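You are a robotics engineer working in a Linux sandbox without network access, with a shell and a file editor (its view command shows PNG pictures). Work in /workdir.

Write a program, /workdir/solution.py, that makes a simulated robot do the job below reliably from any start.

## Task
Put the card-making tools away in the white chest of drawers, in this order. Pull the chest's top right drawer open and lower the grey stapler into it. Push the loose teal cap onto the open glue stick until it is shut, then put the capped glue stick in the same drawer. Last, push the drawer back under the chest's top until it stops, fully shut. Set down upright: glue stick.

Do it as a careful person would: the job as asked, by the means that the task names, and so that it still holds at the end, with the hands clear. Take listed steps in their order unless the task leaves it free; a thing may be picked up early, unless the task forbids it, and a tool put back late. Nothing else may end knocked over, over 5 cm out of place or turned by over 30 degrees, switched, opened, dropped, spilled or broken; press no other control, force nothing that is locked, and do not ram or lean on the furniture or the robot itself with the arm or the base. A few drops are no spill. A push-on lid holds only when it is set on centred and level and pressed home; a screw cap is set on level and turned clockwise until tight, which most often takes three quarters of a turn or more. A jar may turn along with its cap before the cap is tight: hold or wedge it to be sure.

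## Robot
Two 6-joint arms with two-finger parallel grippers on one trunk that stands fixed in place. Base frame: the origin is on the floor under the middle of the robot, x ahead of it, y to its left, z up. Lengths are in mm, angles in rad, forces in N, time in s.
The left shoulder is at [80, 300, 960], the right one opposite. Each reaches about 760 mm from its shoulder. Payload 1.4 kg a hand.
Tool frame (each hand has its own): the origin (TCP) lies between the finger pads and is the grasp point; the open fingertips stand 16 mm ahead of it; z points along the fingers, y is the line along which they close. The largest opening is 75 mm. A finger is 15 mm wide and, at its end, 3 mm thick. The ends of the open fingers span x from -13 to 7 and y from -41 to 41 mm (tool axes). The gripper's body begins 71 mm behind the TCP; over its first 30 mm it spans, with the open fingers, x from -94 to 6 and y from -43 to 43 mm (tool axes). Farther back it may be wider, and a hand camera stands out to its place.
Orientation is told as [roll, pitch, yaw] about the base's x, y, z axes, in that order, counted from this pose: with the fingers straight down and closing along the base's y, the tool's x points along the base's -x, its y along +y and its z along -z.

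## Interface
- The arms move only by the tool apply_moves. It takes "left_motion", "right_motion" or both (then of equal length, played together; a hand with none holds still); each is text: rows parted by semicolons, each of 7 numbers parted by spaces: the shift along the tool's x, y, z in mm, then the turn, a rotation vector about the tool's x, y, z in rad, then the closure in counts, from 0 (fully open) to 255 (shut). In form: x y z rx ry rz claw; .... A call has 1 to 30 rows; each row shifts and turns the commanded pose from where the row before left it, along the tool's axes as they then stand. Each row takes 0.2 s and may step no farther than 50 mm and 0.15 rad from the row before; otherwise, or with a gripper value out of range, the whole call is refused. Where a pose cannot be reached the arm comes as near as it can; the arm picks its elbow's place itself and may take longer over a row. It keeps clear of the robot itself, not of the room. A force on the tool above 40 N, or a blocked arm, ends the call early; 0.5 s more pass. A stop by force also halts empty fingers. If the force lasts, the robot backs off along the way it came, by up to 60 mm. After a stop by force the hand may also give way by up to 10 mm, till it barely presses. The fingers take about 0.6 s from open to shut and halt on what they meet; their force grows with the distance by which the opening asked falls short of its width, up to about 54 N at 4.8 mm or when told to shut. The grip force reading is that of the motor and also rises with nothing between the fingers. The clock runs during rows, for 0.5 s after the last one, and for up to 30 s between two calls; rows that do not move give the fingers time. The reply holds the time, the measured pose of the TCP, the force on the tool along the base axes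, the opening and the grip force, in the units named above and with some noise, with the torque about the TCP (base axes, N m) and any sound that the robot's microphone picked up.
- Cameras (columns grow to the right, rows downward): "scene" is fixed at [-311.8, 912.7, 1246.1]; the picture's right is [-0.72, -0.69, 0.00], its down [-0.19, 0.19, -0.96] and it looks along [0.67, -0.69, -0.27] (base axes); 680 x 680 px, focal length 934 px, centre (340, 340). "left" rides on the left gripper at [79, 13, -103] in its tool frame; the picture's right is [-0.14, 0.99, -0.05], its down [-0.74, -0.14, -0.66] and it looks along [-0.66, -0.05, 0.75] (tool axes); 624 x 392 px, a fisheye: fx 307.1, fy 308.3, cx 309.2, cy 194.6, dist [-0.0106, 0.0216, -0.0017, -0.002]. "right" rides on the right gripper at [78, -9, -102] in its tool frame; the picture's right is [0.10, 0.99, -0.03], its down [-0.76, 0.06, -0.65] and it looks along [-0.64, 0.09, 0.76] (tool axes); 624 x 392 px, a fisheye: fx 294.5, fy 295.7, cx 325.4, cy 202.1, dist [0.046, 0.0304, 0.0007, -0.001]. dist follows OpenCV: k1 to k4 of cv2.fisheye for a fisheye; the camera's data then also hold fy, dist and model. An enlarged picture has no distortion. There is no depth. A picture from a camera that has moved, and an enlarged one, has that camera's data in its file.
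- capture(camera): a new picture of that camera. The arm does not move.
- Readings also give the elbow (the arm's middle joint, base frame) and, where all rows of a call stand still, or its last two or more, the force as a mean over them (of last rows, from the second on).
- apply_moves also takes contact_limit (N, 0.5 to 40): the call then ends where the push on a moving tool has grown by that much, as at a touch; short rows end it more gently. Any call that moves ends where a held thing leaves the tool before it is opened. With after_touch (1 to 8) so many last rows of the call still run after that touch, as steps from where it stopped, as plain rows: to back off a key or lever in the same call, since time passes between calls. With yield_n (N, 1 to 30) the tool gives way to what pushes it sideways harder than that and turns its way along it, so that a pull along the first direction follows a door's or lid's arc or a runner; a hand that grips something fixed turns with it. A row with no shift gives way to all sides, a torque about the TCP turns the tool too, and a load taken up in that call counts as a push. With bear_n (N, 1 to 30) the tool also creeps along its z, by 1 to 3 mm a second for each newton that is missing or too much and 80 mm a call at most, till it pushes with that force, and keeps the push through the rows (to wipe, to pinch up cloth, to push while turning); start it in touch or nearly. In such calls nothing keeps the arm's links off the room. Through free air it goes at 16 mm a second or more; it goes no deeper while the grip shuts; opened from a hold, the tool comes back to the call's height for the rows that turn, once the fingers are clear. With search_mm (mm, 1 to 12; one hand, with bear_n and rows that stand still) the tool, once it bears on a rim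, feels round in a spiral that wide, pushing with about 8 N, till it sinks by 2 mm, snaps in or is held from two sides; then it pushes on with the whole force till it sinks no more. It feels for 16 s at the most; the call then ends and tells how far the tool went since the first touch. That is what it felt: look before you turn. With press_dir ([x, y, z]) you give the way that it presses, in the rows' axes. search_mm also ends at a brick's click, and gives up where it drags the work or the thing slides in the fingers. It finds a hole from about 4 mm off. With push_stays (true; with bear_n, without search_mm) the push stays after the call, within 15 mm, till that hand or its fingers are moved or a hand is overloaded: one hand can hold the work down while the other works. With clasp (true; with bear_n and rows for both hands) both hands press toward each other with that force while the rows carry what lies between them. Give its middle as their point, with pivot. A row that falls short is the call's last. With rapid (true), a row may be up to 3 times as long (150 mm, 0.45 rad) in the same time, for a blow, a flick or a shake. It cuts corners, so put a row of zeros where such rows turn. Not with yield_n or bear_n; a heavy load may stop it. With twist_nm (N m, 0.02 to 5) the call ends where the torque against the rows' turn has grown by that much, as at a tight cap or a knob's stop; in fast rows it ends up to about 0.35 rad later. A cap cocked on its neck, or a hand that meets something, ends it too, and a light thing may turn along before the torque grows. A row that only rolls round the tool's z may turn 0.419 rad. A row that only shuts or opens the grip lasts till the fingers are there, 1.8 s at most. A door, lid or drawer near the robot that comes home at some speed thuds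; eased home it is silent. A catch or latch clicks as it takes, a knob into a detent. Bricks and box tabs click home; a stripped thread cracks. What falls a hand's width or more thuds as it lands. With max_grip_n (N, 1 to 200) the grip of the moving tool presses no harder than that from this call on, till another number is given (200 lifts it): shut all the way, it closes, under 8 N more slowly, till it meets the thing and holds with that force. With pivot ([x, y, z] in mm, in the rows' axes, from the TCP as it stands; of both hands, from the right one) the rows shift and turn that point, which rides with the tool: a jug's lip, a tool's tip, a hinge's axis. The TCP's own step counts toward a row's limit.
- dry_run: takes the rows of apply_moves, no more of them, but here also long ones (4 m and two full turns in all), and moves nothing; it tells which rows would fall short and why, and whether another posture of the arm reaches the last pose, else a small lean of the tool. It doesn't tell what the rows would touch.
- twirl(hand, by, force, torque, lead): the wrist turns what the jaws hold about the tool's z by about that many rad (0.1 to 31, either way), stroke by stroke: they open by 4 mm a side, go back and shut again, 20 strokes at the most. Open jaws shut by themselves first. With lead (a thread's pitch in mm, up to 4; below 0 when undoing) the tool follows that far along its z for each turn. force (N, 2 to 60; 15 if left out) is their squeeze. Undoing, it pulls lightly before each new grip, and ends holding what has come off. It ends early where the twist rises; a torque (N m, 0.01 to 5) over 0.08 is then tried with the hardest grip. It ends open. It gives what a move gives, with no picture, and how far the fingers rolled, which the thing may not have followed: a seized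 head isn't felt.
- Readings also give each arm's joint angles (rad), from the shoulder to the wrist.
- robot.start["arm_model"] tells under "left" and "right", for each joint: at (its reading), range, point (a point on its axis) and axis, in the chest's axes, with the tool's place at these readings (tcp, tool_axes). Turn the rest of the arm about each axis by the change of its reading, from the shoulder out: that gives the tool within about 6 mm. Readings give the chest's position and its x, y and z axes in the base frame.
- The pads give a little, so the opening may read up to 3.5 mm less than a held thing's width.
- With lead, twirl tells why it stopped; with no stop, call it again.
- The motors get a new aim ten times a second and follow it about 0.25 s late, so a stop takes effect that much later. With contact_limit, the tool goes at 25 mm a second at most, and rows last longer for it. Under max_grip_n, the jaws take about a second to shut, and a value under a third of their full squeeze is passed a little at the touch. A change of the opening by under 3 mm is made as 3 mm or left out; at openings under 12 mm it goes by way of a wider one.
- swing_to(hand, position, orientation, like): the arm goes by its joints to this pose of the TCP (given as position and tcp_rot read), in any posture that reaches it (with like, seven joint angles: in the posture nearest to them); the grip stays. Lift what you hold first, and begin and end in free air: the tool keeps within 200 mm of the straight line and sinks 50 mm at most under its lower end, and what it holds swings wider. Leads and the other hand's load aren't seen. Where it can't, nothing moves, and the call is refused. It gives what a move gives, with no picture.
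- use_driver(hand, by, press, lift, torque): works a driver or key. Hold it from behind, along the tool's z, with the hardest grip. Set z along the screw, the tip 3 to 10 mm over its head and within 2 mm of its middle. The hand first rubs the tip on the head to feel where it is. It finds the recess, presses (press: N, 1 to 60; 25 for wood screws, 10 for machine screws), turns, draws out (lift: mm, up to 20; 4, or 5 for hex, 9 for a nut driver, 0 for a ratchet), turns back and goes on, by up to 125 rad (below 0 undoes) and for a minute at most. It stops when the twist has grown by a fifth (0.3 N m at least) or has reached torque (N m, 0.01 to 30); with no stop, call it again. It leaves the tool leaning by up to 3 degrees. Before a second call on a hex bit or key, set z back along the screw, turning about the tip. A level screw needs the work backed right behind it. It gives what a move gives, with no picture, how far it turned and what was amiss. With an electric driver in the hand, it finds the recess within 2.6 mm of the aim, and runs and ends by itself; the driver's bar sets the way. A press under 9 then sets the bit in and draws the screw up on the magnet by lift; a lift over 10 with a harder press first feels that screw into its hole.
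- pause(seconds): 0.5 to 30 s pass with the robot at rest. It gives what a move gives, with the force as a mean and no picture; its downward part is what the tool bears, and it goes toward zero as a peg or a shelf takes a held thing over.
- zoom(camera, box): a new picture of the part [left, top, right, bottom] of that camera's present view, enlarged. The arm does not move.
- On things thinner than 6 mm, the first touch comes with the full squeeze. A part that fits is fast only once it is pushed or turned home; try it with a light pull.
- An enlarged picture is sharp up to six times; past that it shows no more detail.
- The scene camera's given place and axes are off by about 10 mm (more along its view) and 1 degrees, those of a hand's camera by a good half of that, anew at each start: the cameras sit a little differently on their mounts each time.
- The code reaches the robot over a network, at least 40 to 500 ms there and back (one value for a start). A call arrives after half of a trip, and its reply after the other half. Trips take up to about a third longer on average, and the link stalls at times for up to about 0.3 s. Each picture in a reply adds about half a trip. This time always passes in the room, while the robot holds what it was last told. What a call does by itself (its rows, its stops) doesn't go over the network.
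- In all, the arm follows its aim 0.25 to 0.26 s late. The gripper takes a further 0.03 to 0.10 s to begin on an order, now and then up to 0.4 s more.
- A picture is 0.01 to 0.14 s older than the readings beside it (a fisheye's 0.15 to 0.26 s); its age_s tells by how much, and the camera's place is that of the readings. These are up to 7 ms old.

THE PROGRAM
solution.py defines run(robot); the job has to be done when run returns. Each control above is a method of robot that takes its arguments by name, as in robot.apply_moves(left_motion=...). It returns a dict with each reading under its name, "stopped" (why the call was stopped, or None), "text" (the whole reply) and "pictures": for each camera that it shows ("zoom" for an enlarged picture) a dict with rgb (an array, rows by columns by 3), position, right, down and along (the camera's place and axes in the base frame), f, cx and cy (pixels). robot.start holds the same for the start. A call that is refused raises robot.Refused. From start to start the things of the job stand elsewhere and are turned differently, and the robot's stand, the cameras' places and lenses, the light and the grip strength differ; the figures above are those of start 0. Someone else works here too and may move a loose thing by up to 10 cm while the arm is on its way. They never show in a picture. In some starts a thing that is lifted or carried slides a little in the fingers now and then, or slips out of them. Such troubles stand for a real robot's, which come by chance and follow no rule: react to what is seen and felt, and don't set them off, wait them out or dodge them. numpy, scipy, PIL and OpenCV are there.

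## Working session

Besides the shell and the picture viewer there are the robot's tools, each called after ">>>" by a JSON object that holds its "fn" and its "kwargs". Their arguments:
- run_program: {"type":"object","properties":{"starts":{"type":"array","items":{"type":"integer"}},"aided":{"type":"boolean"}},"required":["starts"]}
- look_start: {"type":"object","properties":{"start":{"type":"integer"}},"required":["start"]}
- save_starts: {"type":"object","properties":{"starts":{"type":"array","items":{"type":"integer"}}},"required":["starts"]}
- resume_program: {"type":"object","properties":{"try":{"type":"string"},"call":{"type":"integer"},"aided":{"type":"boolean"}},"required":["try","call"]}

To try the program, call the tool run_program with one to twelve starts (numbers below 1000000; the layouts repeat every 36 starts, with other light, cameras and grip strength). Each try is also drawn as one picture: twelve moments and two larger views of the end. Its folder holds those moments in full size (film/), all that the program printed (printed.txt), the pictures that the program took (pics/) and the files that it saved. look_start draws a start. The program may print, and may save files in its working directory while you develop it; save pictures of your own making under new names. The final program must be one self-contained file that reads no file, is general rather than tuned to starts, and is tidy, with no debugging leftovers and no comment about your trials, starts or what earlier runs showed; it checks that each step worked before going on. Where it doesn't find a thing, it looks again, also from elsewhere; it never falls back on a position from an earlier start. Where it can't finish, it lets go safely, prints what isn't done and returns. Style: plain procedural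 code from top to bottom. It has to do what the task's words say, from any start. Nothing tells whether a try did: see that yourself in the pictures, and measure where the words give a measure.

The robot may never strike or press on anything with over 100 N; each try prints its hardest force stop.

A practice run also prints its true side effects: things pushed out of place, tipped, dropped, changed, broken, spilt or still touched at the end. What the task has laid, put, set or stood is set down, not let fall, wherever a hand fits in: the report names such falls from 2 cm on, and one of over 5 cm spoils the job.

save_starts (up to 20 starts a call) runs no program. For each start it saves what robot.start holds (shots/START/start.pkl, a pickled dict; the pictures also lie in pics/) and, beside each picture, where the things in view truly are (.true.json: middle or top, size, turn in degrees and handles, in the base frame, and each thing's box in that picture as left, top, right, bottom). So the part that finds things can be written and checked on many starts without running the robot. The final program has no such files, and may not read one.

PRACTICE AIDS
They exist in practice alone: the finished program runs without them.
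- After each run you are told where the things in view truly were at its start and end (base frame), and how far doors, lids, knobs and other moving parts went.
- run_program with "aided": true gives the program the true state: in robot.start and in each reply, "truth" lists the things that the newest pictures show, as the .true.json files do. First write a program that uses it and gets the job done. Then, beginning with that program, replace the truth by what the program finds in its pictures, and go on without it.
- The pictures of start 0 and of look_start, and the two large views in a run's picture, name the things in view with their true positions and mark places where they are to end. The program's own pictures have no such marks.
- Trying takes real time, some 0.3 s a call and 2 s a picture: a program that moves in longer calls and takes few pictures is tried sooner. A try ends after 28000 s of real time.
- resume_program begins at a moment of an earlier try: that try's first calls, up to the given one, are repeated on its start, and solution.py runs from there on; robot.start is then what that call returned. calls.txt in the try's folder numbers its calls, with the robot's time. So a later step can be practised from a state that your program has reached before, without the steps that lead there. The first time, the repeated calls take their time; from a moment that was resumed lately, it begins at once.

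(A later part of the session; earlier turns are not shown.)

```bash
cd /workdir && cat dev/e10.py; for s in 107 109; do echo == $s; cat runs/020_start$s/trace.txt | cut -c1-110; done
```

```text
import pickle
def run(robot):
    job=SimpleNamespace(robot=robot,things={},clutter=[],sizes=(78,85,92),on_top=['stapler','glue stick','cap'],held=None,log=[],mishaps=0)
    try:
        survey(job);arm=job.arm
        for name in ['stapler']*3+['glue stick']*2+['cap']*2:
            while True:
                thing=locate(job,name);tool,tilt=plan_grasp(job,name,lambda t:0)
                if reach_round(job,thing,tool):break
            place=thing.foot+hold_height(thing)*UP;glide(arm,place,tool,8);grip(arm,0,20 if 'stick' in name else 200)
            V=[look(arm)];open('trace.txt','a').write('--\n')
            try:
                for h,d in ((10,0),(20,0),(27,0),(27,8),(30,-8),(30,8),(30,0)):
                    glide(arm,place+h*UP+d*tool[:,1],tool,4)
                    if h>20 and d==0:V.append(look(arm))
            except Failed as e:print(name,e)
            for v in V:v.light=v.blue=v.teal=v.tint=v.black=None
            job.log.append((name,V))
            if reading(arm,'grip_width')>10:feel_down(arm,place+8*UP,tool);relax(arm)
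            grip(arm,width_of(thing)+25);glide(arm,above(job,thing,thing.foot),tool)
    except Failed as e:print('FAILED',e);note('FAILED',e)
    job.arm.robot=job.robot=job.idle_arm.robot=None;job.survey=None;pickle.dump(job,open('log.pkl','wb'))
== 107
70.2 stapler z872 [  1.   8. -22.] tilt 1 w35.1 f60.1 [-1.  0.  0.]
--
72.0 stapler z875 [  1.   7. -24.] tilt 1 w35.1 f60.2 [-3.  0. -4.]
73.5 stapler z881 [  0.   7. -24.] tilt 1 w35.1 f59.8 [-1. -0. -4.]
74.8 stapler z885 [  0.   7. -24.] tilt 2 w35.1 f60.2 [ 0.  1. -5.]
76.5 stapler z892 [  2.   7. -23.] tilt 1 w35.1 f59.8 [-6. -1. -4.]
78.2 stapler z889 [  1.   7. -24.] tilt 1 w35.1 f59.4 [ 6.  3. -2.]
80.1 stapler z896 [  4.   7. -24.] tilt 0 w35.1 f59.7 [-5. -2. -3.]
81.4 stapler z886 [  1.   7. -25.] tilt 2 w35.1 f60.3 [ 6.  1. -1.]
82.9 stapler z882 [  1.   7. -24.] tilt 2 w35.1 f59.9 [ 1.  1. -1.]
84.2 stapler z881 [  1.   7. -24.] tilt 1 w35.1 f60.3 [ 5.  3. -1.]
85.5 stapler z877 [  1.   8. -23.] tilt 1 w35.1 f60.1 [ 1.  1. -0.]
86.7 stapler z875 [  1.   7. -23.] tilt 1 w35.1 f60.2 [ 1.  1. -1.]
88.0 stapler z873 [  2.   8. -24.] tilt 1 w35.1 f59.9 [2. 0. 1.]
89.3 stapler z872 [  2.   8. -23.] tilt 1 w35.1 f60.0 [4. 0. 3.]
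90.7 stapler z872 [  2.   8. -23.] tilt 1 w35.1 f60.1 [2. 0. 4.]
92.3 stapler z872 [  1.   8. -23.] tilt 1 w35.1 f59.9 [-3. -1. -0.]
122.0 stapler z871 [  0.   7. -22.] tilt 1 w35.1 f60.0 [-3. -0.  0.]
--
123.7 stapler z873 [  0.   7. -22.] tilt 2 w35.1 f60.4 [-3. -1. -4.]
125.2 stapler z881 [  1.   6. -23.] tilt 2 w35.1 f60.0 [-0.  0. -4.]
126.5 stapler z886 [  1.   6. -23.] tilt 2 w35.1 f60.0 [ 5.  1. -3.]
128.4 stapler z892 [  3.   7. -22.] tilt 2 w35.1 f60.3 [-5. -3. -3.]
130.2 stapler z888 [ -0.   6. -23.] tilt 2 w35.1 f60.6 [ 4.  1. -2.]
132.1 stapler z895 [  3.   6. -23.] tilt 1 w35.1 f59.6 [-4. -2. -3.]
133.4 stapler z887 [  1.   6. -23.] tilt 3 w35.1 f59.8 [ 5.  3. -2.]
134.8 stapler z881 [  1.   6. -22.] tilt 2 w35.1 f59.9 [ 3.  1. -2.]
136.1 stapler z880 [  1.   7. -22.] tilt 2 w35.1 f60.4 [ 2.  2. -1.]
137.4 stapler z877 [  1.   6. -22.] tilt 2 w35.1 f60.0 [ 2.  2. -2.]
138.7 stapler z876 [  1.   7. -22.] tilt 2 w35.1 f59.9 [ 1. -0. -0.]
140.0 stapler z873 [  1.   7. -22.] tilt 2 w35.1 f59.9 [-0.  0.  0.]
141.3 stapler z872 [  1.   7. -23.] tilt 1 w35.1 f59.7 [2. 2. 3.]
142.6 stapler z871 [  1.   7. -22.] tilt 1 w35.1 f59.9 [4. 1. 6.]
143.9 stapler z871 [  1.   7. -22.] tilt 1 w35.1 f59.8 [1. 1. 6.]
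145.6 stapler z872 [  2.   7. -23.] tilt 1 w35.1 f60.3 [ 4.  2. -2.]
177.0 stapler z873 [ -0.   7. -24.] tilt 1 w35.4 f60.1 [-2. -0.  0.]
--
178.8 stapler z875 [ -1.   6. -24.] tilt 3 w35.4 f59.9 [-3. -1. -5.]
180.4 stapler z880 [ -1.   6. -24.] tilt 4 w35.4 f60.0 [-4. -1. -5.]
181.7 stapler z887 [ -0.   6. -25.] tilt 4 w35.4 f59.8 [-0. -0. -5.]
183.5 stapler z894 [  1.   6. -24.] tilt 3 w35.4 f60.3 [-4. -2. -4.]
185.2 stapler z891 [ -0.   6. -25.] tilt 4 w35.4 f60.0 [ 5.  1. -2.]
187.1 stapler z897 [  2.   6. -24.] tilt 3 w35.4 f60.0 [-5. -2. -3.]
188.4 stapler z889 [  0.   6. -25.] tilt 4 w35.4 f59.9 [ 5.  2. -3.]
189.8 stapler z886 [ -0.   6. -24.] tilt 4 w35.4 f60.4 [ 2.  2. -0.]
191.1 stapler z883 [ -0.   6. -24.] tilt 4 w35.4 f59.5 [ 2.  1. -1.]
192.4 stapler z881 [ -0.   6. -24.] tilt 3 w35.1 f59.8 [ 1.  1. -0.]
193.7 stapler z877 [ -0.   6. -24.] tilt 3 w35.1 f60.5 [-0.  0. -2.]
195.0 stapler z874 [ -0.   7. -23.] tilt 3 w35.1 f59.6 [-1. -1. -0.]
196.3 stapler z873 [ -0.   6. -23.] tilt 3 w35.1 f60.1 [1. 0. 3.]
197.6 stapler z873 [ -0.   6. -23.] tilt 3 w35.1 f60.0 [3. 1. 5.]
199.3 stapler z874 [ -1.   6. -24.] tilt 3 w35.1 f59.7 [-1. -1. -3.]
227.6 glue stick z886 [ 4. -4. -7.] tilt 0 w24.3 f16.5 [-1. -2. -0.]
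--
229.4 glue stick z888 [ 4. -5. -8.] tilt 1 w24.3 f16.2 [-0.  0. -3.]
230.9 glue stick z900 [  3.  -4. -17.] tilt 0 w24.3 f16.6 [-1. -1. -2.]
232.2 glue stick z906 [  4.  -4. -17.] tilt 0 w24.3 f16.6 [-0. -1. -2.]
233.7 glue stick z907 [  3.  -4. -17.] tilt 0 w24.3 f16.4 [6. 2. 0.]
235.7 glue stick z914 [  4.  -2. -16.] tilt 0 w24.3 f16.7 [-4. -2. -1.]
237.4 glue stick z910 [  3.  -4. -17.] tilt 0 w24.3 f16.4 [ 4.  2. -0.]
238.9 glue stick z911 [  4.  -1. -16.] tilt 0 w24.3 f16.5 [-5. -2. -2.]
240.3 glue stick z907 [  4.  -3. -16.] tilt 0 w24.3 f16.2 [2. 1. 1.]
241.6 glue stick z905 [  4.  -1. -16.] tilt 1 w24.3 f16.7 [-0.  1.  2.]
242.8 glue stick z900 [  4.  -2. -15.] tilt 1 w24.3 f16.1 [0. 2. 2.]
244.2 glue stick z896 [  4.  -2. -15.] tilt 1 w24.3 f16.4 [0. 0. 1.]
245.4 glue stick z894 [  4.  -2. -15.] tilt 1 w24.3 f16.6 [-0. -0.  2.]
246.7 glue stick z894 [  5.  -2. -15.] tilt 1 w24.3 f16.1 [-0.  0.  2.]
248.0 glue stick z894 [  4.  -2. -15.] tilt 2 w24.3 f16.2 [-2.  0.  3.]
249.8 glue stick z897 [  4.  -2. -17.] tilt 2 w24.3 f16.0 [ 3.  2. -2.]
279.7 glue stick z887 [ 8. -3. -8.] tilt 0 w24.3 f17.0 [-1. -2. -1.]
--
281.4 glue stick z889 [ 8. -3. -9.] tilt 1 w24.3 f16.9 [ 1.  2. -3.]
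282.9 glue stick z898 [ 8. -3. -9.] tilt 1 w24.3 f15.9 [ 0. -1. -4.]
284.2 glue stick z906 [ 8. -3. -9.] tilt 1 w24.3 f16.8 [-0.  0. -2.]
286.1 glue stick z906 [ 7. -3. -9.] tilt 1 w24.3 f17.1 [ 1. -1. -2.]
288.0 glue stick z909 [ 8. -1. -9.] tilt 1 w24.3 f16.4 [ 0.  0. -5.]
289.7 glue stick z910 [ 8. -3. -9.] tilt 1 w24.3 f16.4 [-0. -2. -3.]
291.1 glue stick z910 [ 7. -1. -9.] tilt 1 w24.3 f16.7 [ 3.  3. -1.]
292.4 glue stick z903 [ 8. -1. -8.] tilt 1 w24.3 f16.7 [-3. -1. -0.]
293.7 glue stick z902 [ 8. -0. -8.] tilt 1 w24.3 f16.4 [-0.  1.  2.]
295.0 glue stick z899 [ 8. -0. -8.] tilt 1 w24.3 f16.6 [1. 0. 1.]
296.3 glue stick z895 [ 8. -0. -8.] tilt 1 w24.3 f17.0 [0. 1. 2.]
297.6 glue stick z892 [ 8. -1. -8.] tilt 1 w24.3 f16.9 [0. 1. 2.]
298.9 glue stick z889 [ 8. -1. -8.] tilt 0 w24.3 f17.1 [-0.  1.  1.]
300.2 glue stick z886 [ 8. -0. -7.] tilt 0 w24.3 f16.4 [0. 0. 2.]
301.5 glue stick z886 [ 8. -1. -7.] tilt 1 w24.3 f16.7 [0. 1. 3.]
302.9 glue stick z886 [ 8. -1. -7.] tilt 2 w24.3 f16.1 [-1. -2.  4.]
304.6 glue stick z888 [ 8. -1. -9.] tilt 2 w24.3 f16.9 [ 0. -1. -1.]
328.3 glue stick cap z858 [ 8. -5. -7.] tilt 0 w24.8 f59.7 [-3. -3. -0.]
--
330.1 glue stick cap z866 [ 8. -5. -8.] tilt 1 w24.8 f59.5 [-0. -0. -2.]
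331.6 glue stick cap z877 [ 7. -5. -9.] tilt 0 w24.8 f60.1 [ 0. -1. -2.]
332.9 glue stick cap z883 [ 8. -5. -9.] tilt 1 w24.8 f60.4 [ 1. -1. -2.]
334.6 glue stick cap z885 [ 8. -5. -8.] tilt 0 w24.8 f59.8 [ 1.  0. -2.]
336.5 glue stick cap z887 [ 7. -3. -9.] tilt 0 w24.8 f60.3 [-0.  1. -2.]
338.2 glue stick cap z888 [ 7. -5. -8.] tilt 1 w24.6 f60.3 [-1. -2. -2.]
339.5 glue stick cap z889 [ 8. -3. -8.] tilt 1 w24.6 f60.0 [-2.  0. -2.]
340.9 glue stick cap z884 [ 7. -3. -8.] tilt 1 w24.6 f60.2 [-1.  0.  1.]
342.2 glue stick cap z880 [ 7. -4. -8.] tilt 1 w24.6 f60.1 [1. 0. 2.]
343.5 glue stick cap z875 [ 7. -4. -7.] tilt 1 w24.6 f59.6 [0. 0. 2.]
344.8 glue stick cap z871 [ 7. -4. -8.] tilt 1 w24.6 f60.5 [1. 0. 2.]
346.1 glue stick cap z868 [ 7. -3. -8.] tilt 1 w24.6 f60.1 [1. 0. 2.]
347.4 glue stick cap z863 [ 7. -4. -7.] tilt 1 w24.6 f59.9 [-0.  0.  2.]
348.7 glue stick cap z860 [ 7. -4. -7.] tilt 1 w24.6 f59.6 [-0.  1.  1.]
350.0 glue stick cap z858 [ 8. -4. -7.] tilt 1 w24.6 f59.8 [0. 2. 3.]
351.3 glue stick cap z858 [ 7. -4. -7.] tilt 1 w24.6 f59.8 [2. 2. 7.]
352.7 glue stick cap z858 [ 7. -4. -7.] tilt 1 w24.6 f60.1 [2. 4. 9.]
354.4 glue stick cap z860 [ 8. -4. -8.] tilt 1 w24.6 f60.2 [-2. -2. -0.]
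376.3 glue stick cap z858 [ 3. -5. -7.] tilt 0 w24.6 f60.6 [-3. -4.  0.]
--
378.3 glue stick cap z864 [ 3. -5. -8.] tilt 1 w24.6 f59.9 [ 1. -0. -3.]
379.8 glue stick cap z874 [ 3. -5. -8.] tilt 1 w24.6 f60.2 [ 1. -0. -3.]
381.1 glue stick cap z882 [ 3. -6. -8.] tilt 1 w24.6 f59.4 [ 1. -0. -2.]
382.9 glue stick cap z883 [ 3. -5. -8.] tilt 0 w24.6 f59.9 [ 1. -0. -2.]
384.8 glue stick cap z886 [ 3. -3. -8.] tilt 1 w24.6 f60.0 [-0.  1. -2.]
386.5 glue stick cap z887 [ 3. -5. -8.] tilt 1 w24.6 f60.1 [ 0. -1. -2.]
387.9 glue stick cap z887 [ 3. -3. -8.] tilt 1 w24.6 f59.8 [-1.  2. -1.]
389.2 glue stick cap z883 [ 3. -4. -8.] tilt 0 w24.6 f59.9 [-1.  0.  1.]
390.5 glue stick cap z879 [ 4. -4. -7.] tilt 0 w24.6 f60.1 [0. 0. 2.]
391.8 glue stick cap z874 [ 3. -4. -7.] tilt 1 w24.6 f59.9 [-0.  0.  1.]
393.1 glue stick cap z871 [ 3. -4. -8.] tilt 0 w24.6 f59.6 [-1. -1.  1.]
394.4 glue stick cap z866 [ 3. -4. -7.] tilt 0 w24.6 f60.2 [-0.  1.  2.]
395.7 glue stick cap z862 [ 3. -4. -7.] tilt 1 w24.6 f59.6 [-0. -0.  1.]
397.0 glue stick cap z859 [ 4. -3. -7.] tilt 0 w24.6 f60.9 [-0.  0.  1.]
398.3 glue stick cap z858 [ 3. -3. -7.] tilt 0 w24.6 f60.7 [0. 0. 5.]
399.6 glue stick cap z858 [ 4. -4. -7.] tilt 0 w24.6 f60.2 [3. 3. 7.]
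400.9 glue stick cap z857 [ 3. -4. -6.] tilt 0 w24.6 f60.7 [ 2.  4. 10.]
402.6 glue stick cap z859 [ 4. -4. -8.] tilt 1 w24.6 f59.8 [-3. -1. -1.]
== 109
68.7 stapler z868 [  2.  -4. -20.] tilt 0 w34.7 f55.0 [ 0. -2.  1.]
--
70.4 stapler z870 [  2.  -4. -21.] tilt 1 w34.7 f54.8 [-0. -0. -3.]
71.8 stapler z875 [  1.  -4. -20.] tilt 2 w34.7 f55.1 [ 0. -0. -4.]
73.1 stapler z883 [  2.  -4. -21.] tilt 2 w34.7 f54.8 [ 1. -1. -4.]
74.6 stapler z884 [  2.  -4. -21.] tilt 2 w34.7 f54.9 [ 4.  1. -2.]
76.5 stapler z891 [  3.  -2. -20.] tilt 1 w34.7 f54.2 [-4. -2. -3.]
78.2 stapler z887 [  2.  -5. -20.] tilt 2 w34.7 f54.9 [ 5.  1. -2.]
79.6 stapler z891 [  3.  -3. -20.] tilt 1 w34.7 f54.8 [-6. -2. -2.]
80.9 stapler z886 [  4.  -2. -20.] tilt 1 w34.7 f54.8 [ 0.  1. -1.]
82.2 stapler z882 [  3.  -3. -20.] tilt 1 w34.7 f54.6 [ 0. -0. -1.]
83.5 stapler z879 [  3.  -3. -20.] tilt 1 w34.7 f54.6 [-1.  0. -1.]
84.7 stapler z875 [  3.  -3. -21.] tilt 1 w34.7 f54.9 [-0.  1.  0.]
86.0 stapler z871 [  3.  -4. -21.] tilt 1 w34.7 f54.9 [ 0.  1. -0.]
87.3 stapler z869 [  3.  -3. -20.] tilt 1 w34.7 f54.9 [0. 0. 3.]
88.5 stapler z868 [  3.  -3. -19.] tilt 1 w34.7 f55.2 [1. 1. 4.]
89.8 stapler z867 [  3.  -3. -19.] tilt 1 w35.1 f55.0 [2. 0. 6.]
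91.5 stapler z869 [  4.  -3. -21.] tilt 1 w35.1 f55.5 [ 1.  0. -2.]
119.5 stapler z869 [  3.  -5. -21.] tilt 2 w35.1 f55.0 [-3. -1.  0.]
--
121.2 stapler z872 [  2.  -5. -22.] tilt 1 w35.1 f55.4 [ 5.  1. -2.]
122.6 stapler z878 [  3.  -5. -22.] tilt 2 w35.1 f54.7 [-0. -1. -4.]
123.9 stapler z885 [  3.  -5. -22.] tilt 2 w35.1 f55.1 [ 2. -0. -5.]
125.4 stapler z885 [  2.  -5. -22.] tilt 2 w35.1 f55.1 [ 5.  3. -2.]
127.3 stapler z892 [  4.  -3. -21.] tilt 1 w35.1 f55.3 [-3.  0. -3.]
129.0 stapler z889 [  2.  -4. -22.] tilt 2 w35.1 f54.6 [ 6.  1. -2.]
130.5 stapler z893 [  4.  -4. -21.] tilt 1 w35.1 f54.9 [-5. -1. -3.]
131.8 stapler z887 [  4.  -4. -21.] tilt 1 w35.1 f55.0 [-1. -1. -1.]
133.1 stapler z883 [  3.  -4. -21.] tilt 1 w35.1 f55.1 [-0. -0. -0.]
134.3 stapler z880 [  4.  -4. -22.] tilt 1 w35.1 f54.9 [-1.  1. -0.]
135.6 stapler z876 [  4.  -4. -21.] tilt 1 w35.1 f54.9 [-2.  0. -0.]
136.9 stapler z872 [  4.  -3. -21.] tilt 1 w35.1 f55.0 [-0.  1.  1.]
138.2 stapler z870 [  4.  -4. -21.] tilt 1 w35.1 f55.4 [ 1. -0.  2.]
139.4 stapler z870 [  4.  -4. -21.] tilt 1 w35.1 f54.8 [ 1. -0.  4.]
140.7 stapler z868 [  3.  -4. -20.] tilt 0 w35.1 f55.0 [ 1. -0.  4.]
142.4 stapler z870 [  3.  -4. -22.] tilt 0 w35.1 f55.3 [4. 0. 1.]
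170.6 stapler z868 [  2.  -5. -20.] tilt 0 w34.7 f54.8 [-4. -2. -0.]
--
172.3 stapler z871 [  2.  -5. -20.] tilt 1 w34.7 f54.3 [-2. -2. -4.]
173.7 stapler z876 [  3.  -4. -21.] tilt 2 w34.7 f54.3 [ 0. -1. -4.]
175.0 stapler z883 [  2.  -4. -20.] tilt 2 w34.7 f55.2 [ 0. -0. -4.]
176.5 stapler z884 [  3.  -5. -20.] tilt 2 w34.7 f54.3 [ 5.  1. -2.]
178.4 stapler z890 [  4.  -3. -20.] tilt 2 w34.7 f55.1 [-6. -1. -2.]
180.1 stapler z888 [  3.  -5. -21.] tilt 2 w34.7 f54.8 [ 5.  1. -1.]
181.5 stapler z891 [  4.  -4. -20.] tilt 1 w34.7 f55.0 [-4. -0. -3.]
182.9 stapler z885 [  3.  -3. -19.] tilt 1 w34.7 f55.0 [0. 1. 0.]
184.2 stapler z881 [  3.  -3. -20.] tilt 1 w34.7 f54.8 [-0.  1. -0.]
185.4 stapler z877 [  4.  -3. -20.] tilt 1 w34.7 f54.4 [-2. -1. -0.]
186.7 stapler z873 [  4.  -3. -20.] tilt 1 w34.7 f54.8 [-2. -1. -1.]
188.0 stapler z870 [  4.  -4. -20.] tilt 1 w34.7 f54.5 [-0. -0. -0.]
189.3 stapler z869 [  4.  -3. -20.] tilt 1 w34.7 f54.6 [0. 0. 4.]
190.5 stapler z868 [  4.  -3. -19.] tilt 1 w34.7 f54.2 [1. 0. 3.]
191.8 stapler z866 [  4.  -4. -18.] tilt 0 w34.7 f54.7 [ 2. -0.  6.]
193.5 stapler z868 [  4.  -4. -20.] tilt 0 w34.7 f54.4 [-1. -0. -0.]
221.8 glue stick z881 [ 1. -4. -1.] tilt 0 w26.1 f16.3 [-1. -1. -1.]
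221.8 glue stick cap z881 [-51.  38. -30.] tilt 0 w26.1 f16.3 [-1. -1. -1.]
--
223.5 glue stick z888 [ 1. -4. -1.] tilt 1 w26.1 f16.4 [ 1. -0. -2.]
223.5 glue stick cap z888 [-49.  38. -37.] tilt 0 w26.1 f16.4 [ 1. -0. -2.]
225.0 glue stick z898 [ 2. -4. -1.] tilt 1 w26.1 f16.3 [ 1. -0. -3.]
225.0 glue stick cap z898 [-48.  37. -47.] tilt 0 w26.1 f16.3 [ 1. -0. -3.]
226.2 glue stick z905 [ 1. -3. -1.] tilt 1 w26.1 f16.7 [ 1. -0. -3.]
226.2 glue stick cap z905 [-48.  37. -54.] tilt 0 w26.1 f16.7 [ 1. -0. -3.]
227.7 glue stick z905 [ 2. -4. -0.] tilt 1 w26.1 f16.2 [3. 2. 1.]
227.7 glue stick cap z905 [-48.  30. -54.] tilt 0 w26.1 f16.2 [3. 2. 1.]
229.6 glue stick z909 [ 2. -2. -0.] tilt 1 w26.1 f16.5 [-2. -1. -2.]
229.6 glue stick cap z909 [-48.  45. -58.] tilt 0 w26.1 f16.5 [-2. -1. -2.]
231.2 glue stick z908 [ 1. -3. -0.] tilt 1 w26.1 f16.4 [ 2.  1. -0.]
231.2 glue stick cap z908 [-48.  29. -57.] tilt 0 w26.1 f16.4 [ 2.  1. -0.]
232.7 glue stick z910 [ 2. -2. -1.] tilt 1 w26.1 f16.4 [ 1.  0. -1.]
232.7 glue stick cap z910 [-49.  37. -59.] tilt 0 w26.1 f16.4 [ 1.  0. -1.]
234.0 glue stick z905 [ 2. -2. -0.] tilt 0 w26.1 f16.5 [-0.  0.  2.]
234.0 glue stick cap z905 [-48.  37. -54.] tilt 0 w26.1 f16.5 [-0.  0.  2.]
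235.3 glue stick z901 [ 1. -3.  0.] tilt 0 w26.1 f16.5 [-1.  2.  1.]
235.3 glue stick cap z901 [-48.  37. -50.] tilt 0 w26.1 f16.5 [-1.  2.  1.]
236.6 glue stick z897 [ 1. -3. -0.] tilt 0 w26.1 f16.5 [-1.  0.  1.]
236.6 glue stick cap z897 [-48.  37. -46.] tilt 0 w26.1 f16.5 [-1.  0.  1.]
237.8 glue stick z893 [ 1. -3. -1.] tilt 0 w26.1 f16.8 [0. 0. 1.]
237.8 glue stick cap z893 [-48.  37. -42.] tilt 0 w26.1 f16.8 [0. 0. 1.]
239.1 glue stick z888 [ 1. -3. -0.] tilt 0 w26.1 f16.4 [-2. -0.  1.]
239.1 glue stick cap z888 [-48.  37. -37.] tilt 0 w26.1 f16.4 [-2. -0.  1.]
240.4 glue stick z885 [ 2. -3. -1.] tilt 0 w26.1 f16.0 [-0.  1.  0.]
240.4 glue stick cap z885 [-48.  37. -34.] tilt 0 w26.1 f16.0 [-0.  1.  0.]
241.6 glue stick z881 [ 2. -2.  0.] tilt 0 w26.1 f16.6 [-0.  1.  2.]
241.6 glue stick cap z881 [-48.  37. -30.] tilt 0 w26.1 f16.6 [-0.  1.  2.]
242.9 glue stick z881 [ 2. -3.  0.] tilt 0 w26.1 f16.6 [-1.  1.  4.]
242.9 glue stick cap z881 [-50.  37. -30.] tilt 0 w26.1 f16.6 [-1.  1.  4.]
244.2 glue stick z880 [ 1. -3.  1.] tilt 1 w26.1 f16.4 [1. 0. 7.]
244.2 glue stick cap z880 [-53.  38. -29.] tilt 0 w26.1 f16.4 [1. 0. 7.]
245.9 glue stick z881 [ 1. -4. -0.] tilt 1 w26.1 f17.2 [ 2.  2. -1.]
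245.9 glue stick cap z881 [-53.  37. -30.] tilt 0 w26.1 f17.2 [ 2.  2. -1.]
273.0 glue stick z882 [-0. -4. -2.] tilt 0 w26.1 f17.0 [-1. -1.  0.]
273.0 glue stick cap z882 [-54.  37. -31.] tilt 0 w26.1 f17.0 [-1. -1.  0.]
--
274.8 glue stick z889 [-0. -4. -3.] tilt 1 w26.1 f16.2 [-0. -0. -4.]
274.8 glue stick cap z889 [-53.  37. -38.] tilt 0 w26.1 f16.2 [-0. -0. -4.]
276.2 glue stick z898 [ 1. -4. -3.] tilt 1 w26.1 f16.7 [ 1.  0. -2.]
276.2 glue stick cap z898 [-54.  37. -47.] tilt 0 w26.1 f16.7 [ 1.  0. -2.]
277.5 glue stick z906 [-0. -4. -3.] tilt 1 w26.1 f15.7 [ 1. -0. -2.]
277.5 glue stick cap z906 [-53.  36. -55.] tilt 0 w26.1 f15.7 [ 1. -0. -2.]
279.1 glue stick z908 [ 1. -4. -2.] tilt 0 w26.1 f15.7 [ 2.  1. -0.]
279.1 glue stick cap z908 [-54.  29. -57.] tilt 0 w26.1 f15.7 [ 2.  1. -0.]
280.9 glue stick z910 [ 0. -2. -2.] tilt 0 w26.1 f16.4 [-3. -3. -2.]
280.9 glue stick cap z910 [-53.  44. -59.] tilt 0 w26.1 f16.4 [-3. -3. -2.]
282.6 glue stick z909 [ 0. -4. -2.] tilt 1 w26.1 f16.7 [ 4.  3. -1.]
282.6 glue stick cap z909 [-53.  28. -58.] tilt 0 w26.1 f16.7 [ 4.  3. -1.]
284.1 glue stick z910 [ 0. -3. -3.] tilt 1 w26.1 f16.2 [-2. -1. -2.]
284.1 glue stick cap z910 [-52.  36. -59.] tilt 0 w26.1 f16.2 [-2. -1. -2.]
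285.4 glue stick z906 [ 0. -2. -2.] tilt 0 w26.1 f16.6 [-0.  0.  2.]
285.4 glue stick cap z906 [-53.  36. -55.] tilt 0 w26.1 f16.6 [-0.  0.  2.]
286.7 glue stick z902 [ 1. -2. -2.] tilt 0 w26.1 f17.0 [0. 0. 1.]
286.7 glue stick cap z902 [-53.  36. -51.] tilt 0 w26.1 f17.0 [0. 0. 1.]
288.0 glue stick z897 [ 0. -3. -1.] tilt 0 w26.1 f16.3 [ 0. -0.  2.]
288.0 glue stick cap z897 [-53.  36. -46.] tilt 0 w26.1 f16.3 [ 0. -0.  2.]
289.2 glue stick z893 [ 0. -2. -1.] tilt 0 w26.1 f16.6 [-1.  0.  2.]
289.2 glue stick cap z893 [-53.  36. -42.] tilt 0 w26.1 f16.6 [-1.  0.  2.]
290.5 glue stick z889 [ 0. -3. -2.] tilt 0 w26.1 f16.0 [-1. -1.  2.]
290.5 glue stick cap z889 [-53.  36. -38.] tilt 0 w26.1 f16.0 [-1. -1.  2.]
291.8 glue stick z886 [ 0. -3. -2.] tilt 0 w26.1 f16.4 [-2. -2.  1.]
291.8 glue stick cap z886 [-52.  36. -35.] tilt 0 w26.1 f16.4 [-2. -2.  1.]
293.1 glue stick z882 [ 0. -3. -1.] tilt 0 w26.1 f16.6 [1. 0. 1.]
293.1 glue stick cap z882 [-53.  36. -31.] tilt 0 w26.1 f16.6 [1. 0. 1.]
294.3 glue stick z882 [ 0. -3. -1.] tilt 0 w26.1 f16.4 [ 0. -0.  3.]
294.3 glue stick cap z882 [-55.  37. -31.] tilt 0 w26.1 f16.4 [ 0. -0.  3.]
295.6 glue stick z882 [ 1. -3. -1.] tilt 0 w26.1 f16.4 [ 1. -0.  6.]
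295.6 glue stick cap z882 [-58.  37. -31.] tilt 0 w26.1 f16.4 [ 1. -0.  6.]
297.8 glue stick z883 [-0. -4. -2.] tilt 1 w26.1 f16.3 [ 2.  2. -2.]
297.8 glue stick cap z883 [-57.  35. -32.] tilt 0 w26.1 f16.3 [ 2.  2. -2.]
322.4 glue stick z859 [77.  1. 21.] tilt 0 w26.5 f54.6 [1. 4. 1.]
322.4 glue stick cap z859 [ 8. -1. -8.] tilt 0 w26.5 f54.6 [1. 4. 1.]
--
324.3 glue stick z868 [77.  0. 12.] tilt 0 w26.5 f55.5 [ 0.  0. -3.]
324.3 glue stick cap z868 [ 8. -1. -8.] tilt 0 w26.5 f55.5 [ 0.  0. -3.]
325.7 glue stick z878 [77.  1.  2.] tilt 0 w26.5 f55.1 [ 1. -0. -2.]
325.7 glue stick cap z878 [ 8. -1. -8.] tilt 0 w26.5 f55.1 [ 1. -0. -2.]
327.0 glue stick z885 [77.  1. -5.] tilt 0 w26.5 f55.3 [ 0.  1. -3.]
327.0 glue stick cap z885 [ 8. -1. -8.] tilt 0 w26.5 f55.3 [ 0.  1. -3.]
328.7 glue stick z886 [77. -6. -6.] tilt 0 w26.5 f55.0 [-1. -3. -1.]
328.7 glue stick cap z886 [ 8. -1. -8.] tilt 0 w26.5 f55.0 [-1. -3. -1.]
330.6 glue stick z888 [77. 10. -8.] tilt 0 w26.5 f55.2 [ 1.  4. -1.]
330.6 glue stick cap z888 [ 8. -0. -8.] tilt 0 w26.5 f55.2 [ 1.  4. -1.]
332.5 glue stick z888 [77. -7. -8.] tilt 0 w26.5 f55.2 [-2. -3. -1.]
332.5 glue stick cap z888 [ 8. -2. -8.] tilt 0 w26.5 f55.2 [-2. -3. -1.]
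333.8 glue stick z888 [77.  1. -8.] tilt 0 w26.5 f55.5 [2. 4. 0.]
333.8 glue stick cap z888 [ 7. -0. -8.] tilt 0 w26.5 f55.5 [2. 4. 0.]
335.1 glue stick z883 [77.  0. -3.] tilt 0 w26.5 f55.0 [-1.  0.  2.]
335.1 glue stick cap z883 [ 8. -0. -7.] tilt 0 w26.5 f55.0 [-1.  0.  2.]
336.4 glue stick z879 [77.  1.  1.] tilt 0 w26.5 f55.5 [-0.  1.  2.]
336.4 glue stick cap z879 [ 7.  0. -8.] tilt 0 w26.5 f55.5 [-0.  1.  2.]
337.6 glue stick z875 [77.  1.  5.] tilt 0 w26.5 f55.0 [-2.  0.  2.]
337.6 glue stick cap z875 [ 7. -0. -7.] tilt 0 w26.5 f55.0 [-2.  0.  2.]
338.9 glue stick z871 [77. -0.  9.] tilt 0 w26.5 f55.0 [-0.  0.  1.]
338.9 glue stick cap z871 [ 8. -0. -8.] tilt 0 w26.5 f55.0 [-0.  0.  1.]
340.2 glue stick z867 [77.  0. 13.] tilt 0 w26.5 f54.9 [-0. -1.  2.]
340.2 glue stick cap z867 [ 8. -0. -8.] tilt 0 w26.5 f54.9 [-0. -1.  2.]
341.4 glue stick z863 [77.  0. 17.] tilt 0 w26.5 f55.0 [-0. -0.  2.]
341.4 glue stick cap z863 [ 8. -0. -7.] tilt 0 w26.5 f55.0 [-0. -0.  2.]
342.7 glue stick z859 [77.  0. 21.] tilt 0 w26.5 f55.4 [-1.  0.  1.]
342.7 glue stick cap z859 [ 8. -0. -7.] tilt 0 w26.5 f55.4 [-1.  0.  1.]
344.0 glue stick z858 [76. -0. 22.] tilt 0 w26.5 f54.9 [-1. -0.  5.]
344.0 glue stick cap z858 [ 7. -1. -7.] tilt 1 w26.5 f54.9 [-1. -0.  5.]
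345.3 glue stick z858 [76. -1. 22.] tilt 0 w26.5 f55.3 [-1.  0.  8.]
345.3 glue stick cap z858 [ 7. -1. -7.] tilt 1 w26.5 f55.3 [-1.  0.  8.]
346.5 glue stick z858 [76. -1. 22.] tilt 0 w26.5 f55.4 [-2.  0. 11.]
346.5 glue stick cap z858 [ 8. -1. -7.] tilt 1 w26.5 f55.4 [-2.  0. 11.]
348.2 glue stick z860 [77. -2. 20.] tilt 0 w26.5 f54.9 [ 0.  1. -2.]
348.2 glue stick cap z860 [ 8. -2. -8.] tilt 1 w26.5 f54.9 [ 0.  1. -2.]
370.9 glue stick z858 [77. -2. 22.] tilt 0 w26.5 f54.7 [2. 3. 0.]
370.9 glue stick cap z858 [ 9. -1. -7.] tilt 0 w26.5 f54.7 [2. 3. 0.]
--
372.6 glue stick z868 [75. -3. 12.] tilt 0 w26.5 f55.1 [-0.  0. -2.]
372.6 glue stick cap z868 [ 9. -0. -7.] tilt 0 w26.5 f55.1 [-0.  0. -2.]
374.0 glue stick z878 [76. -2.  2.] tilt 0 w26.5 f55.2 [ 0.  1. -3.]
374.0 glue stick cap z878 [ 8. -0. -7.] tilt 0 w26.5 f55.2 [ 0.  1. -3.]
375.3 glue stick z886 [75. -3. -6.] tilt 0 w26.5 f55.5 [ 1.  3. -2.]
375.3 glue stick cap z886 [ 8. -1. -7.] tilt 0 w26.5 f55.5 [ 1.  3. -2.]
377.0 glue stick z886 [ 75. -10.  -6.] tilt 0 w26.5 f55.1 [-1. -3. -1.]
377.0 glue stick cap z886 [ 9. -1. -7.] tilt 0 w26.5 f55.1 [-1. -3. -1.]
378.9 glue stick z888 [76.  7. -8.] tilt 0 w26.5 f54.8 [ 2.  4. -1.]
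378.9 glue stick cap z888 [ 8. -0. -7.] tilt 0 w26.5 f54.8 [ 2.  4. -1.]
380.8 glue stick z889 [ 75. -10.  -9.] tilt 0 w26.5 f55.2 [-1. -3. -1.]
380.8 glue stick cap z889 [ 9. -2. -7.] tilt 1 w26.5 f55.2 [-1. -3. -1.]
382.0 glue stick z888 [74. -3. -8.] tilt 0 w26.5 f56.3 [2. 4. 1.]
382.0 glue stick cap z888 [ 8. -1. -7.] tilt 0 w26.5 f56.3 [2. 4. 1.]
383.3 glue stick z882 [76. -2. -2.] tilt 0 w26.5 f55.3 [-1. -1.  3.]
383.3 glue stick cap z882 [ 8. -0. -7.] tilt 0 w26.5 f55.3 [-1. -1.  3.]
384.7 glue stick z878 [75. -2.  2.] tilt 0 w26.5 f54.8 [-1. -0.  1.]
384.7 glue stick cap z878 [ 9. -1. -7.] tilt 0 w26.5 f54.8 [-1. -0.  1.]
386.0 glue stick z875 [76. -2.  5.] tilt 0 w26.5 f55.1 [-0. -1.  2.]
386.0 glue stick cap z875 [ 8. -0. -7.] tilt 0 w26.5 f55.1 [-0. -1.  2.]
387.2 glue stick z871 [76. -2.  9.] tilt 0 w26.5 f55.0 [-1.  1.  1.]
387.2 glue stick cap z871 [ 8. -0. -7.] tilt 0 w26.5 f55.0 [-1.  1.  1.]
388.5 glue stick z867 [75. -2. 13.] tilt 0 w26.5 f55.0 [-0.  1.  2.]
388.5 glue stick cap z867 [ 8. -0. -6.] tilt 0 w26.5 f55.0 [-0.  1.  2.]
389.8 glue stick z864 [74. -3. 16.] tilt 0 w26.5 f54.9 [1. 0. 2.]
389.8 glue stick cap z864 [ 8. -0. -7.] tilt 0 w26.5 f54.9 [1. 0. 2.]
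391.1 glue stick z860 [75. -2. 20.] tilt 0 w26.5 f54.7 [-1.  1.  2.]
391.1 glue stick cap z860 [ 8. -1. -7.] tilt 0 w26.5 f54.7 [-1.  1.  2.]
392.3 glue stick z858 [75. -3. 22.] tilt 0 w26.5 f55.2 [-0. -0.  4.]
392.3 glue stick cap z858 [ 8. -0. -7.] tilt 0 w26.5 f55.2 [-0. -0.  4.]
393.6 glue stick z858 [74. -4. 22.] tilt 0 w26.5 f54.7 [-1.  1.  5.]
393.6 glue stick cap z858 [ 9. -1. -7.] tilt 1 w26.5 f54.7 [-1.  1.  5.]
394.9 glue stick z857 [74. -4. 23.] tilt 0 w26.5 f55.0 [-2.  1.  9.]
394.9 glue stick cap z857 [ 8. -1. -6.] tilt 1 w26.5 f55.0 [-2.  1.  9.]
396.6 glue stick z859 [74. -5. 21.] tilt 0 w26.5 f55.5 [ 1.  0. -1.]
396.6 glue stick cap z859 [ 9. -2. -7.] tilt 1 w26.5 f55.5 [ 1.  0. -1.]
```

```bash
cd /workdir && cat src/b_camera.py
```

```text
# ---------------------------------------------------------------- cameras

def as_view(arm, picture):
    """A hand camera's picture, with the joint readings and the opening that it was taken at."""
    tool = camera_axes(picture) @ arm.stated_mount[1].T
    read = inverse(arm, picture['position'] - tool @ arm.stated_mount[0], tool)[0]
    view = SimpleNamespace(
        rgb=picture['rgb'], read=read, opening=float(reading(arm, 'grip_width')), dist=picture.get('dist'),
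        focal=np.array([picture['f'], picture.get('fy', picture['f'])]),
        centre=np.array([picture['cx'], picture['cy']]) - 0.5)
    view.place, view.axes = camera_pose(arm, read)
    view.free = free_of_gripper(arm, view)
    add_colour_maps(view, arm.white)
    return view


def add_colour_maps(view, white):
    """How light each pixel is (1 for white), how blue and how teal (0 for grey).

    tint is like teal, but mixes evenly across a blurred edge.
    """
    rgb = cv2.GaussianBlur(view.rgb / white, (0, 0), 0.6).astype(np.float32)
    red, green, blue = np.moveaxis(rgb, 2, 0)
    strongest = rgb.max(2) + 0.07
    excess = np.minimum(green, blue) - red - 0.5 * np.abs(green - blue)
    view.light, view.blue, view.teal = rgb.mean(2), (blue - red) / strongest, excess / strongest
    view.black = np.clip((0.3 - view.light) / 0.12, 0, 1) * (view.blue < 0.25)
    view.tint = 2 * excess / cv2.blur(strongest, (2 * int(view.focal[0] / 25) + 1,) * 2)


def white_of(pictures):
    """The colour that white has in a camera's pictures: that of their lightest parts."""
    pixels = np.reshape(pictures, (-1, 3))[::7]
    light = pixels.min(1)
    return np.median(pixels[light >= np.percentile(light, 90)], axis=0)


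def camera_pose(arm, read):
    place, tool = forward(arm, read + arm.offsets)[:2]
    return place + tool @ arm.mount[0], tool @ arm.mount[1]


def tool_in(arm, view):
    """The TCP and the tool's axes that belong to a view's camera pose."""
    tool = view.axes @ arm.mount[1].T
    return view.place - tool @ arm.mount[0], tool


def project(view, points):
    """Pixels of points in space; what lies behind the camera comes out far off the picture."""
    local = (points - view.place) @ view.axes
    aside = np.maximum(np.linalg.norm(local[..., :2], axis=-1, keepdims=True), 1e-9)
    angle = np.arctan2(aside, local[..., 2:])
    if view.dist is None:
        radius = np.tan(np.minimum(angle, 1.5))
    else:
        radius = np.where(angle < 1.3, angle * np.polyval(np.r_[view.dist[::-1], 1], angle ** 2), 3 * angle)
    return local[..., :2] / aside * radius * view.focal + view.centre


def sight_lines(view, pixels):
    """Unit rays through pixels, in the camera's own axes."""
    flat = (np.asarray(pixels, float) - view.centre) / view.focal
    radius = np.maximum(np.linalg.norm(flat, axis=-1, keepdims=True), 1e-9)
    angle = np.arctan(radius)
    if view.dist is not None:
        for _ in range(12):
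            angle = radius / np.polyval(np.r_[view.dist[::-1], 1], angle ** 2)
    return np.concatenate([flat / radius * np.sin(angle), np.cos(angle)], -1)


def free_of_gripper(arm, view):
    """The pixels that show the room, not the fingers, the gripper's body or the rim of the lens."""
    place, tool = tool_in(arm, view)
    half = view.opening / 2
    solids = [[(x, y, z) for x in (-94, 10) for y in (-48, 48) for z in (-62, -95)]]
    for side in (-1, 1):
        tip = [(x, side * (half + y), 18) for x in (-9, 9) for y in (-2, 5)]
        root = [(x, side * (half + y), -66) for x, y in ((9, -2), (9, 32), (-94, -2), (-94, 12))]
        solids.append(tip + root)
    free = np.ones(view.rgb.shape[:2], np.uint8)
    for corners in map(np.array, solids):
        share = np.linspace(0, 1, 7)[:, None, None, None]
        filled = (corners[:, None] * share + corners * (1 - share)).reshape(-1, 3)
        cv2.fillConvexPoly(free, cv2.convexHull(project(view, place + filled @ tool.T).astype(np.int32)), 0)
    if view.dist is not None:
        rows, columns = np.indices(free.shape)
        free[np.hypot(columns - view.centre[0], rows - view.centre[1]) > 1.04 * view.focal[0]] = 0
    return free


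def sample(image, pixels, outside=0.0):
    return ndimage.map_coordinates(image, [pixels[..., 1], pixels[..., 0]], float, order=1, cval=outside)


def is_free(view, pixels):
    return sample(view.free, pixels) > 0.99


def look(arm):
    return as_view(arm, arm.robot.capture(camera=arm.side)['pictures'][arm.side])


def look_closely(arm, point, size):
    """An enlarged view of what lies within size mm round a point."""
    whole = as_view(arm, arm.robot.start['pictures'][arm.side])
    whole.place, whole.axes = camera_pose(arm, joints_now(arm) - arm.offsets)
    corner = np.array(whole.rgb.shape[1::-1])
    half = min(corner.min() / 2, size / 2 * whole.focal[0] / np.linalg.norm(point - whole.place))
    middle = np.clip(project(whole, point), half, corner - half)
    box = [int(v) for v in np.r_[middle - half, middle + half]]
    return as_view(arm, arm.robot.zoom(camera=arm.side, box=box)['pictures']['zoom'])


# ---------------------------------------------------------------- self-calibration

def features(view):
    """Rays and descriptions of the picture's distinct spots."""
    grey = cv2.cvtColor(view.rgb, cv2.COLOR_RGB2GRAY)
    grey = (255 * np.clip(grey / np.percentile(grey, 99.5), 0, 1) ** 0.7).astype(np.uint8)
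    finder = cv2.SIFT_create(700, contrastThreshold=0.012, edgeThreshold=7, enable_precise_upscale=True)
    spots, looks = finder.detectAndCompute(grey, cv2.erode(view.free, np.ones((21, 21), np.uint8)))
    if len(spots) < 2:
        return np.zeros((0, 3)), np.zeros((0, 128))
    return sight_lines(view, [spot.pt for spot in spots]), unit(np.sqrt(looks))


def ray_gap(place_a, ray_a, place_b, ray_b):
    """The angle by which two rays miss each other."""
    base = unit(place_b - place_a)
    across_a, across_b = np.cross(base, ray_a), np.cross(base, ray_b)
    return (across_a * ray_b).sum(-1) / np.sqrt((across_a ** 2).sum(-1) + (across_b ** 2).sum(-1))


def match_features(views, found, gate):
    """Pairs of spots that look alike and whose rays nearly meet: view numbers and rays of both."""
    pairs = []
    for a, (rays_a, looks_a) in enumerate(found):
        for b, (rays_b, looks_b) in enumerate(found[:a]):
            if min(len(rays_a), len(rays_b)) < 2:
                continue
            unlike = np.sqrt(np.maximum(2 - 2 * looks_a @ looks_b.T, 0))
            best, second = np.partition(unlike, 1, axis=1)[:, :2].T
            i, k = np.arange(len(best)), unlike.argmin(1)
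            gap = ray_gap(views[a].place, rays_a @ views[a].axes.T, views[b].place, rays_b[k] @ views[b].axes.T)
            good = (best < 0.8 * second) & (best < 0.5) & (unlike.argmin(0)[k] == i) & (np.abs(gap) < gate)
            pairs.append((np.full(good.sum(), a), rays_a[good], np.full(good.sum(), b), rays_b[k[good]]))
    return [np.concatenate(part) for part in zip(*pairs)]


def fingertip_rays(arm, views):
    """Rays to the two open fingertips: they stay dark in every view while the room passes behind them."""
    view = views[0]
    place, tool = tool_in(arm, view)
    grey = np.percentile([v.rgb.mean(2) for v in views], 80, axis=0)
    grid = np.stack(np.meshgrid(*[np.arange(-45, 45, 0.25)] * 2), -1)
    rays = []
    for tip in FINGERTIPS:
        end, inside = project(view, place + np.array([tip, tip * [1, 1.05, -0.8]]) @ tool.T)
        patch = sample(grey, end + grid)
        dark = ndimage.label(patch < 0.65 * np.percentile(patch, 2) + 0.35 * np.median(patch))[0]
        pixels = end + grid[dark == np.bincount(dark[dark > 0]).argmax()]
        ahead = pixels @ unit(end - inside)
        rays.append(sight_lines(view, pixels[ahead > ahead.max() - view.focal[0] / 80].mean(0)))
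    return np.array(rays)


FINGERTIPS = np.array([[5.0, -39.1, 14.0], [5.0, 39.1, 14.0]])


def calibrate(arm, views):
    """Find the joints' offsets and the camera's mount that make the views agree. True if they do."""
    found = [features(view) for view in views]
    tips = fingertip_rays(arm, views)
    read = np.array([view.read for view in views])
    play = np.tile([0.0015, 0.001, 0.001, 0.002, 0.002, 0.002], len(views))
    spread = np.r_[0.01, 0.01, 0.04, 0.04, 0.06, [8.0] * 3, [0.007] * 3, play]

    def gaps(values, pairs):
        error = values * spread
        arm.offsets = np.r_[0, error[:5]]
        arm.mount = (arm.stated_mount[0] + error[5:8], turn(error[8:11]) @ arm.stated_mount[1])
        places, axes = camera_pose(arm, read + error[11:].reshape(-1, 6))
        for view, place, axis in zip(views, places, axes):
            view.place, view.axes = place, axis
        a, rays_a, b, rays_b = pairs
        return ray_gap(places[a], np.einsum('nij,nj->ni', axes[a], rays_a),
                       places[b], np.einsum('nij,nj->ni', axes[b], rays_b))

    def cost(values, pairs, noise):
        gap = gaps(values, pairs) / noise
        tip_gap = (unit(FINGERTIPS - arm.mount[0]) @ arm.mount[1] - tips).ravel() / 0.0015
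        return np.r_[np.sign(gap) * np.sqrt(np.log1p(gap ** 2)), tip_gap, values]

    values = np.zeros(len(spread))
    for gate, noise in ((0.15, 0.01), (0.03, 0.003), (0.006, 0.0015)):
        pairs = match_features(views, found, gate)
        values = least_squares(cost, values, args=(pairs, noise), max_nfev=15).x
        left = np.abs(gaps(values, pairs))
    arm.white = white_of([view.rgb for view in views])
    for view in views:
        view.free = free_of_gripper(arm, view)
        add_colour_maps(view, arm.white)
    note('calibrate', (left < 0.002).sum(), len(left), np.median(left) * 1000, np.degrees(arm.offsets), values[5:11], np.abs(values).max())  # DEV
    return (left < 0.002).sum() > 200 and np.abs(values).max() < 6
```

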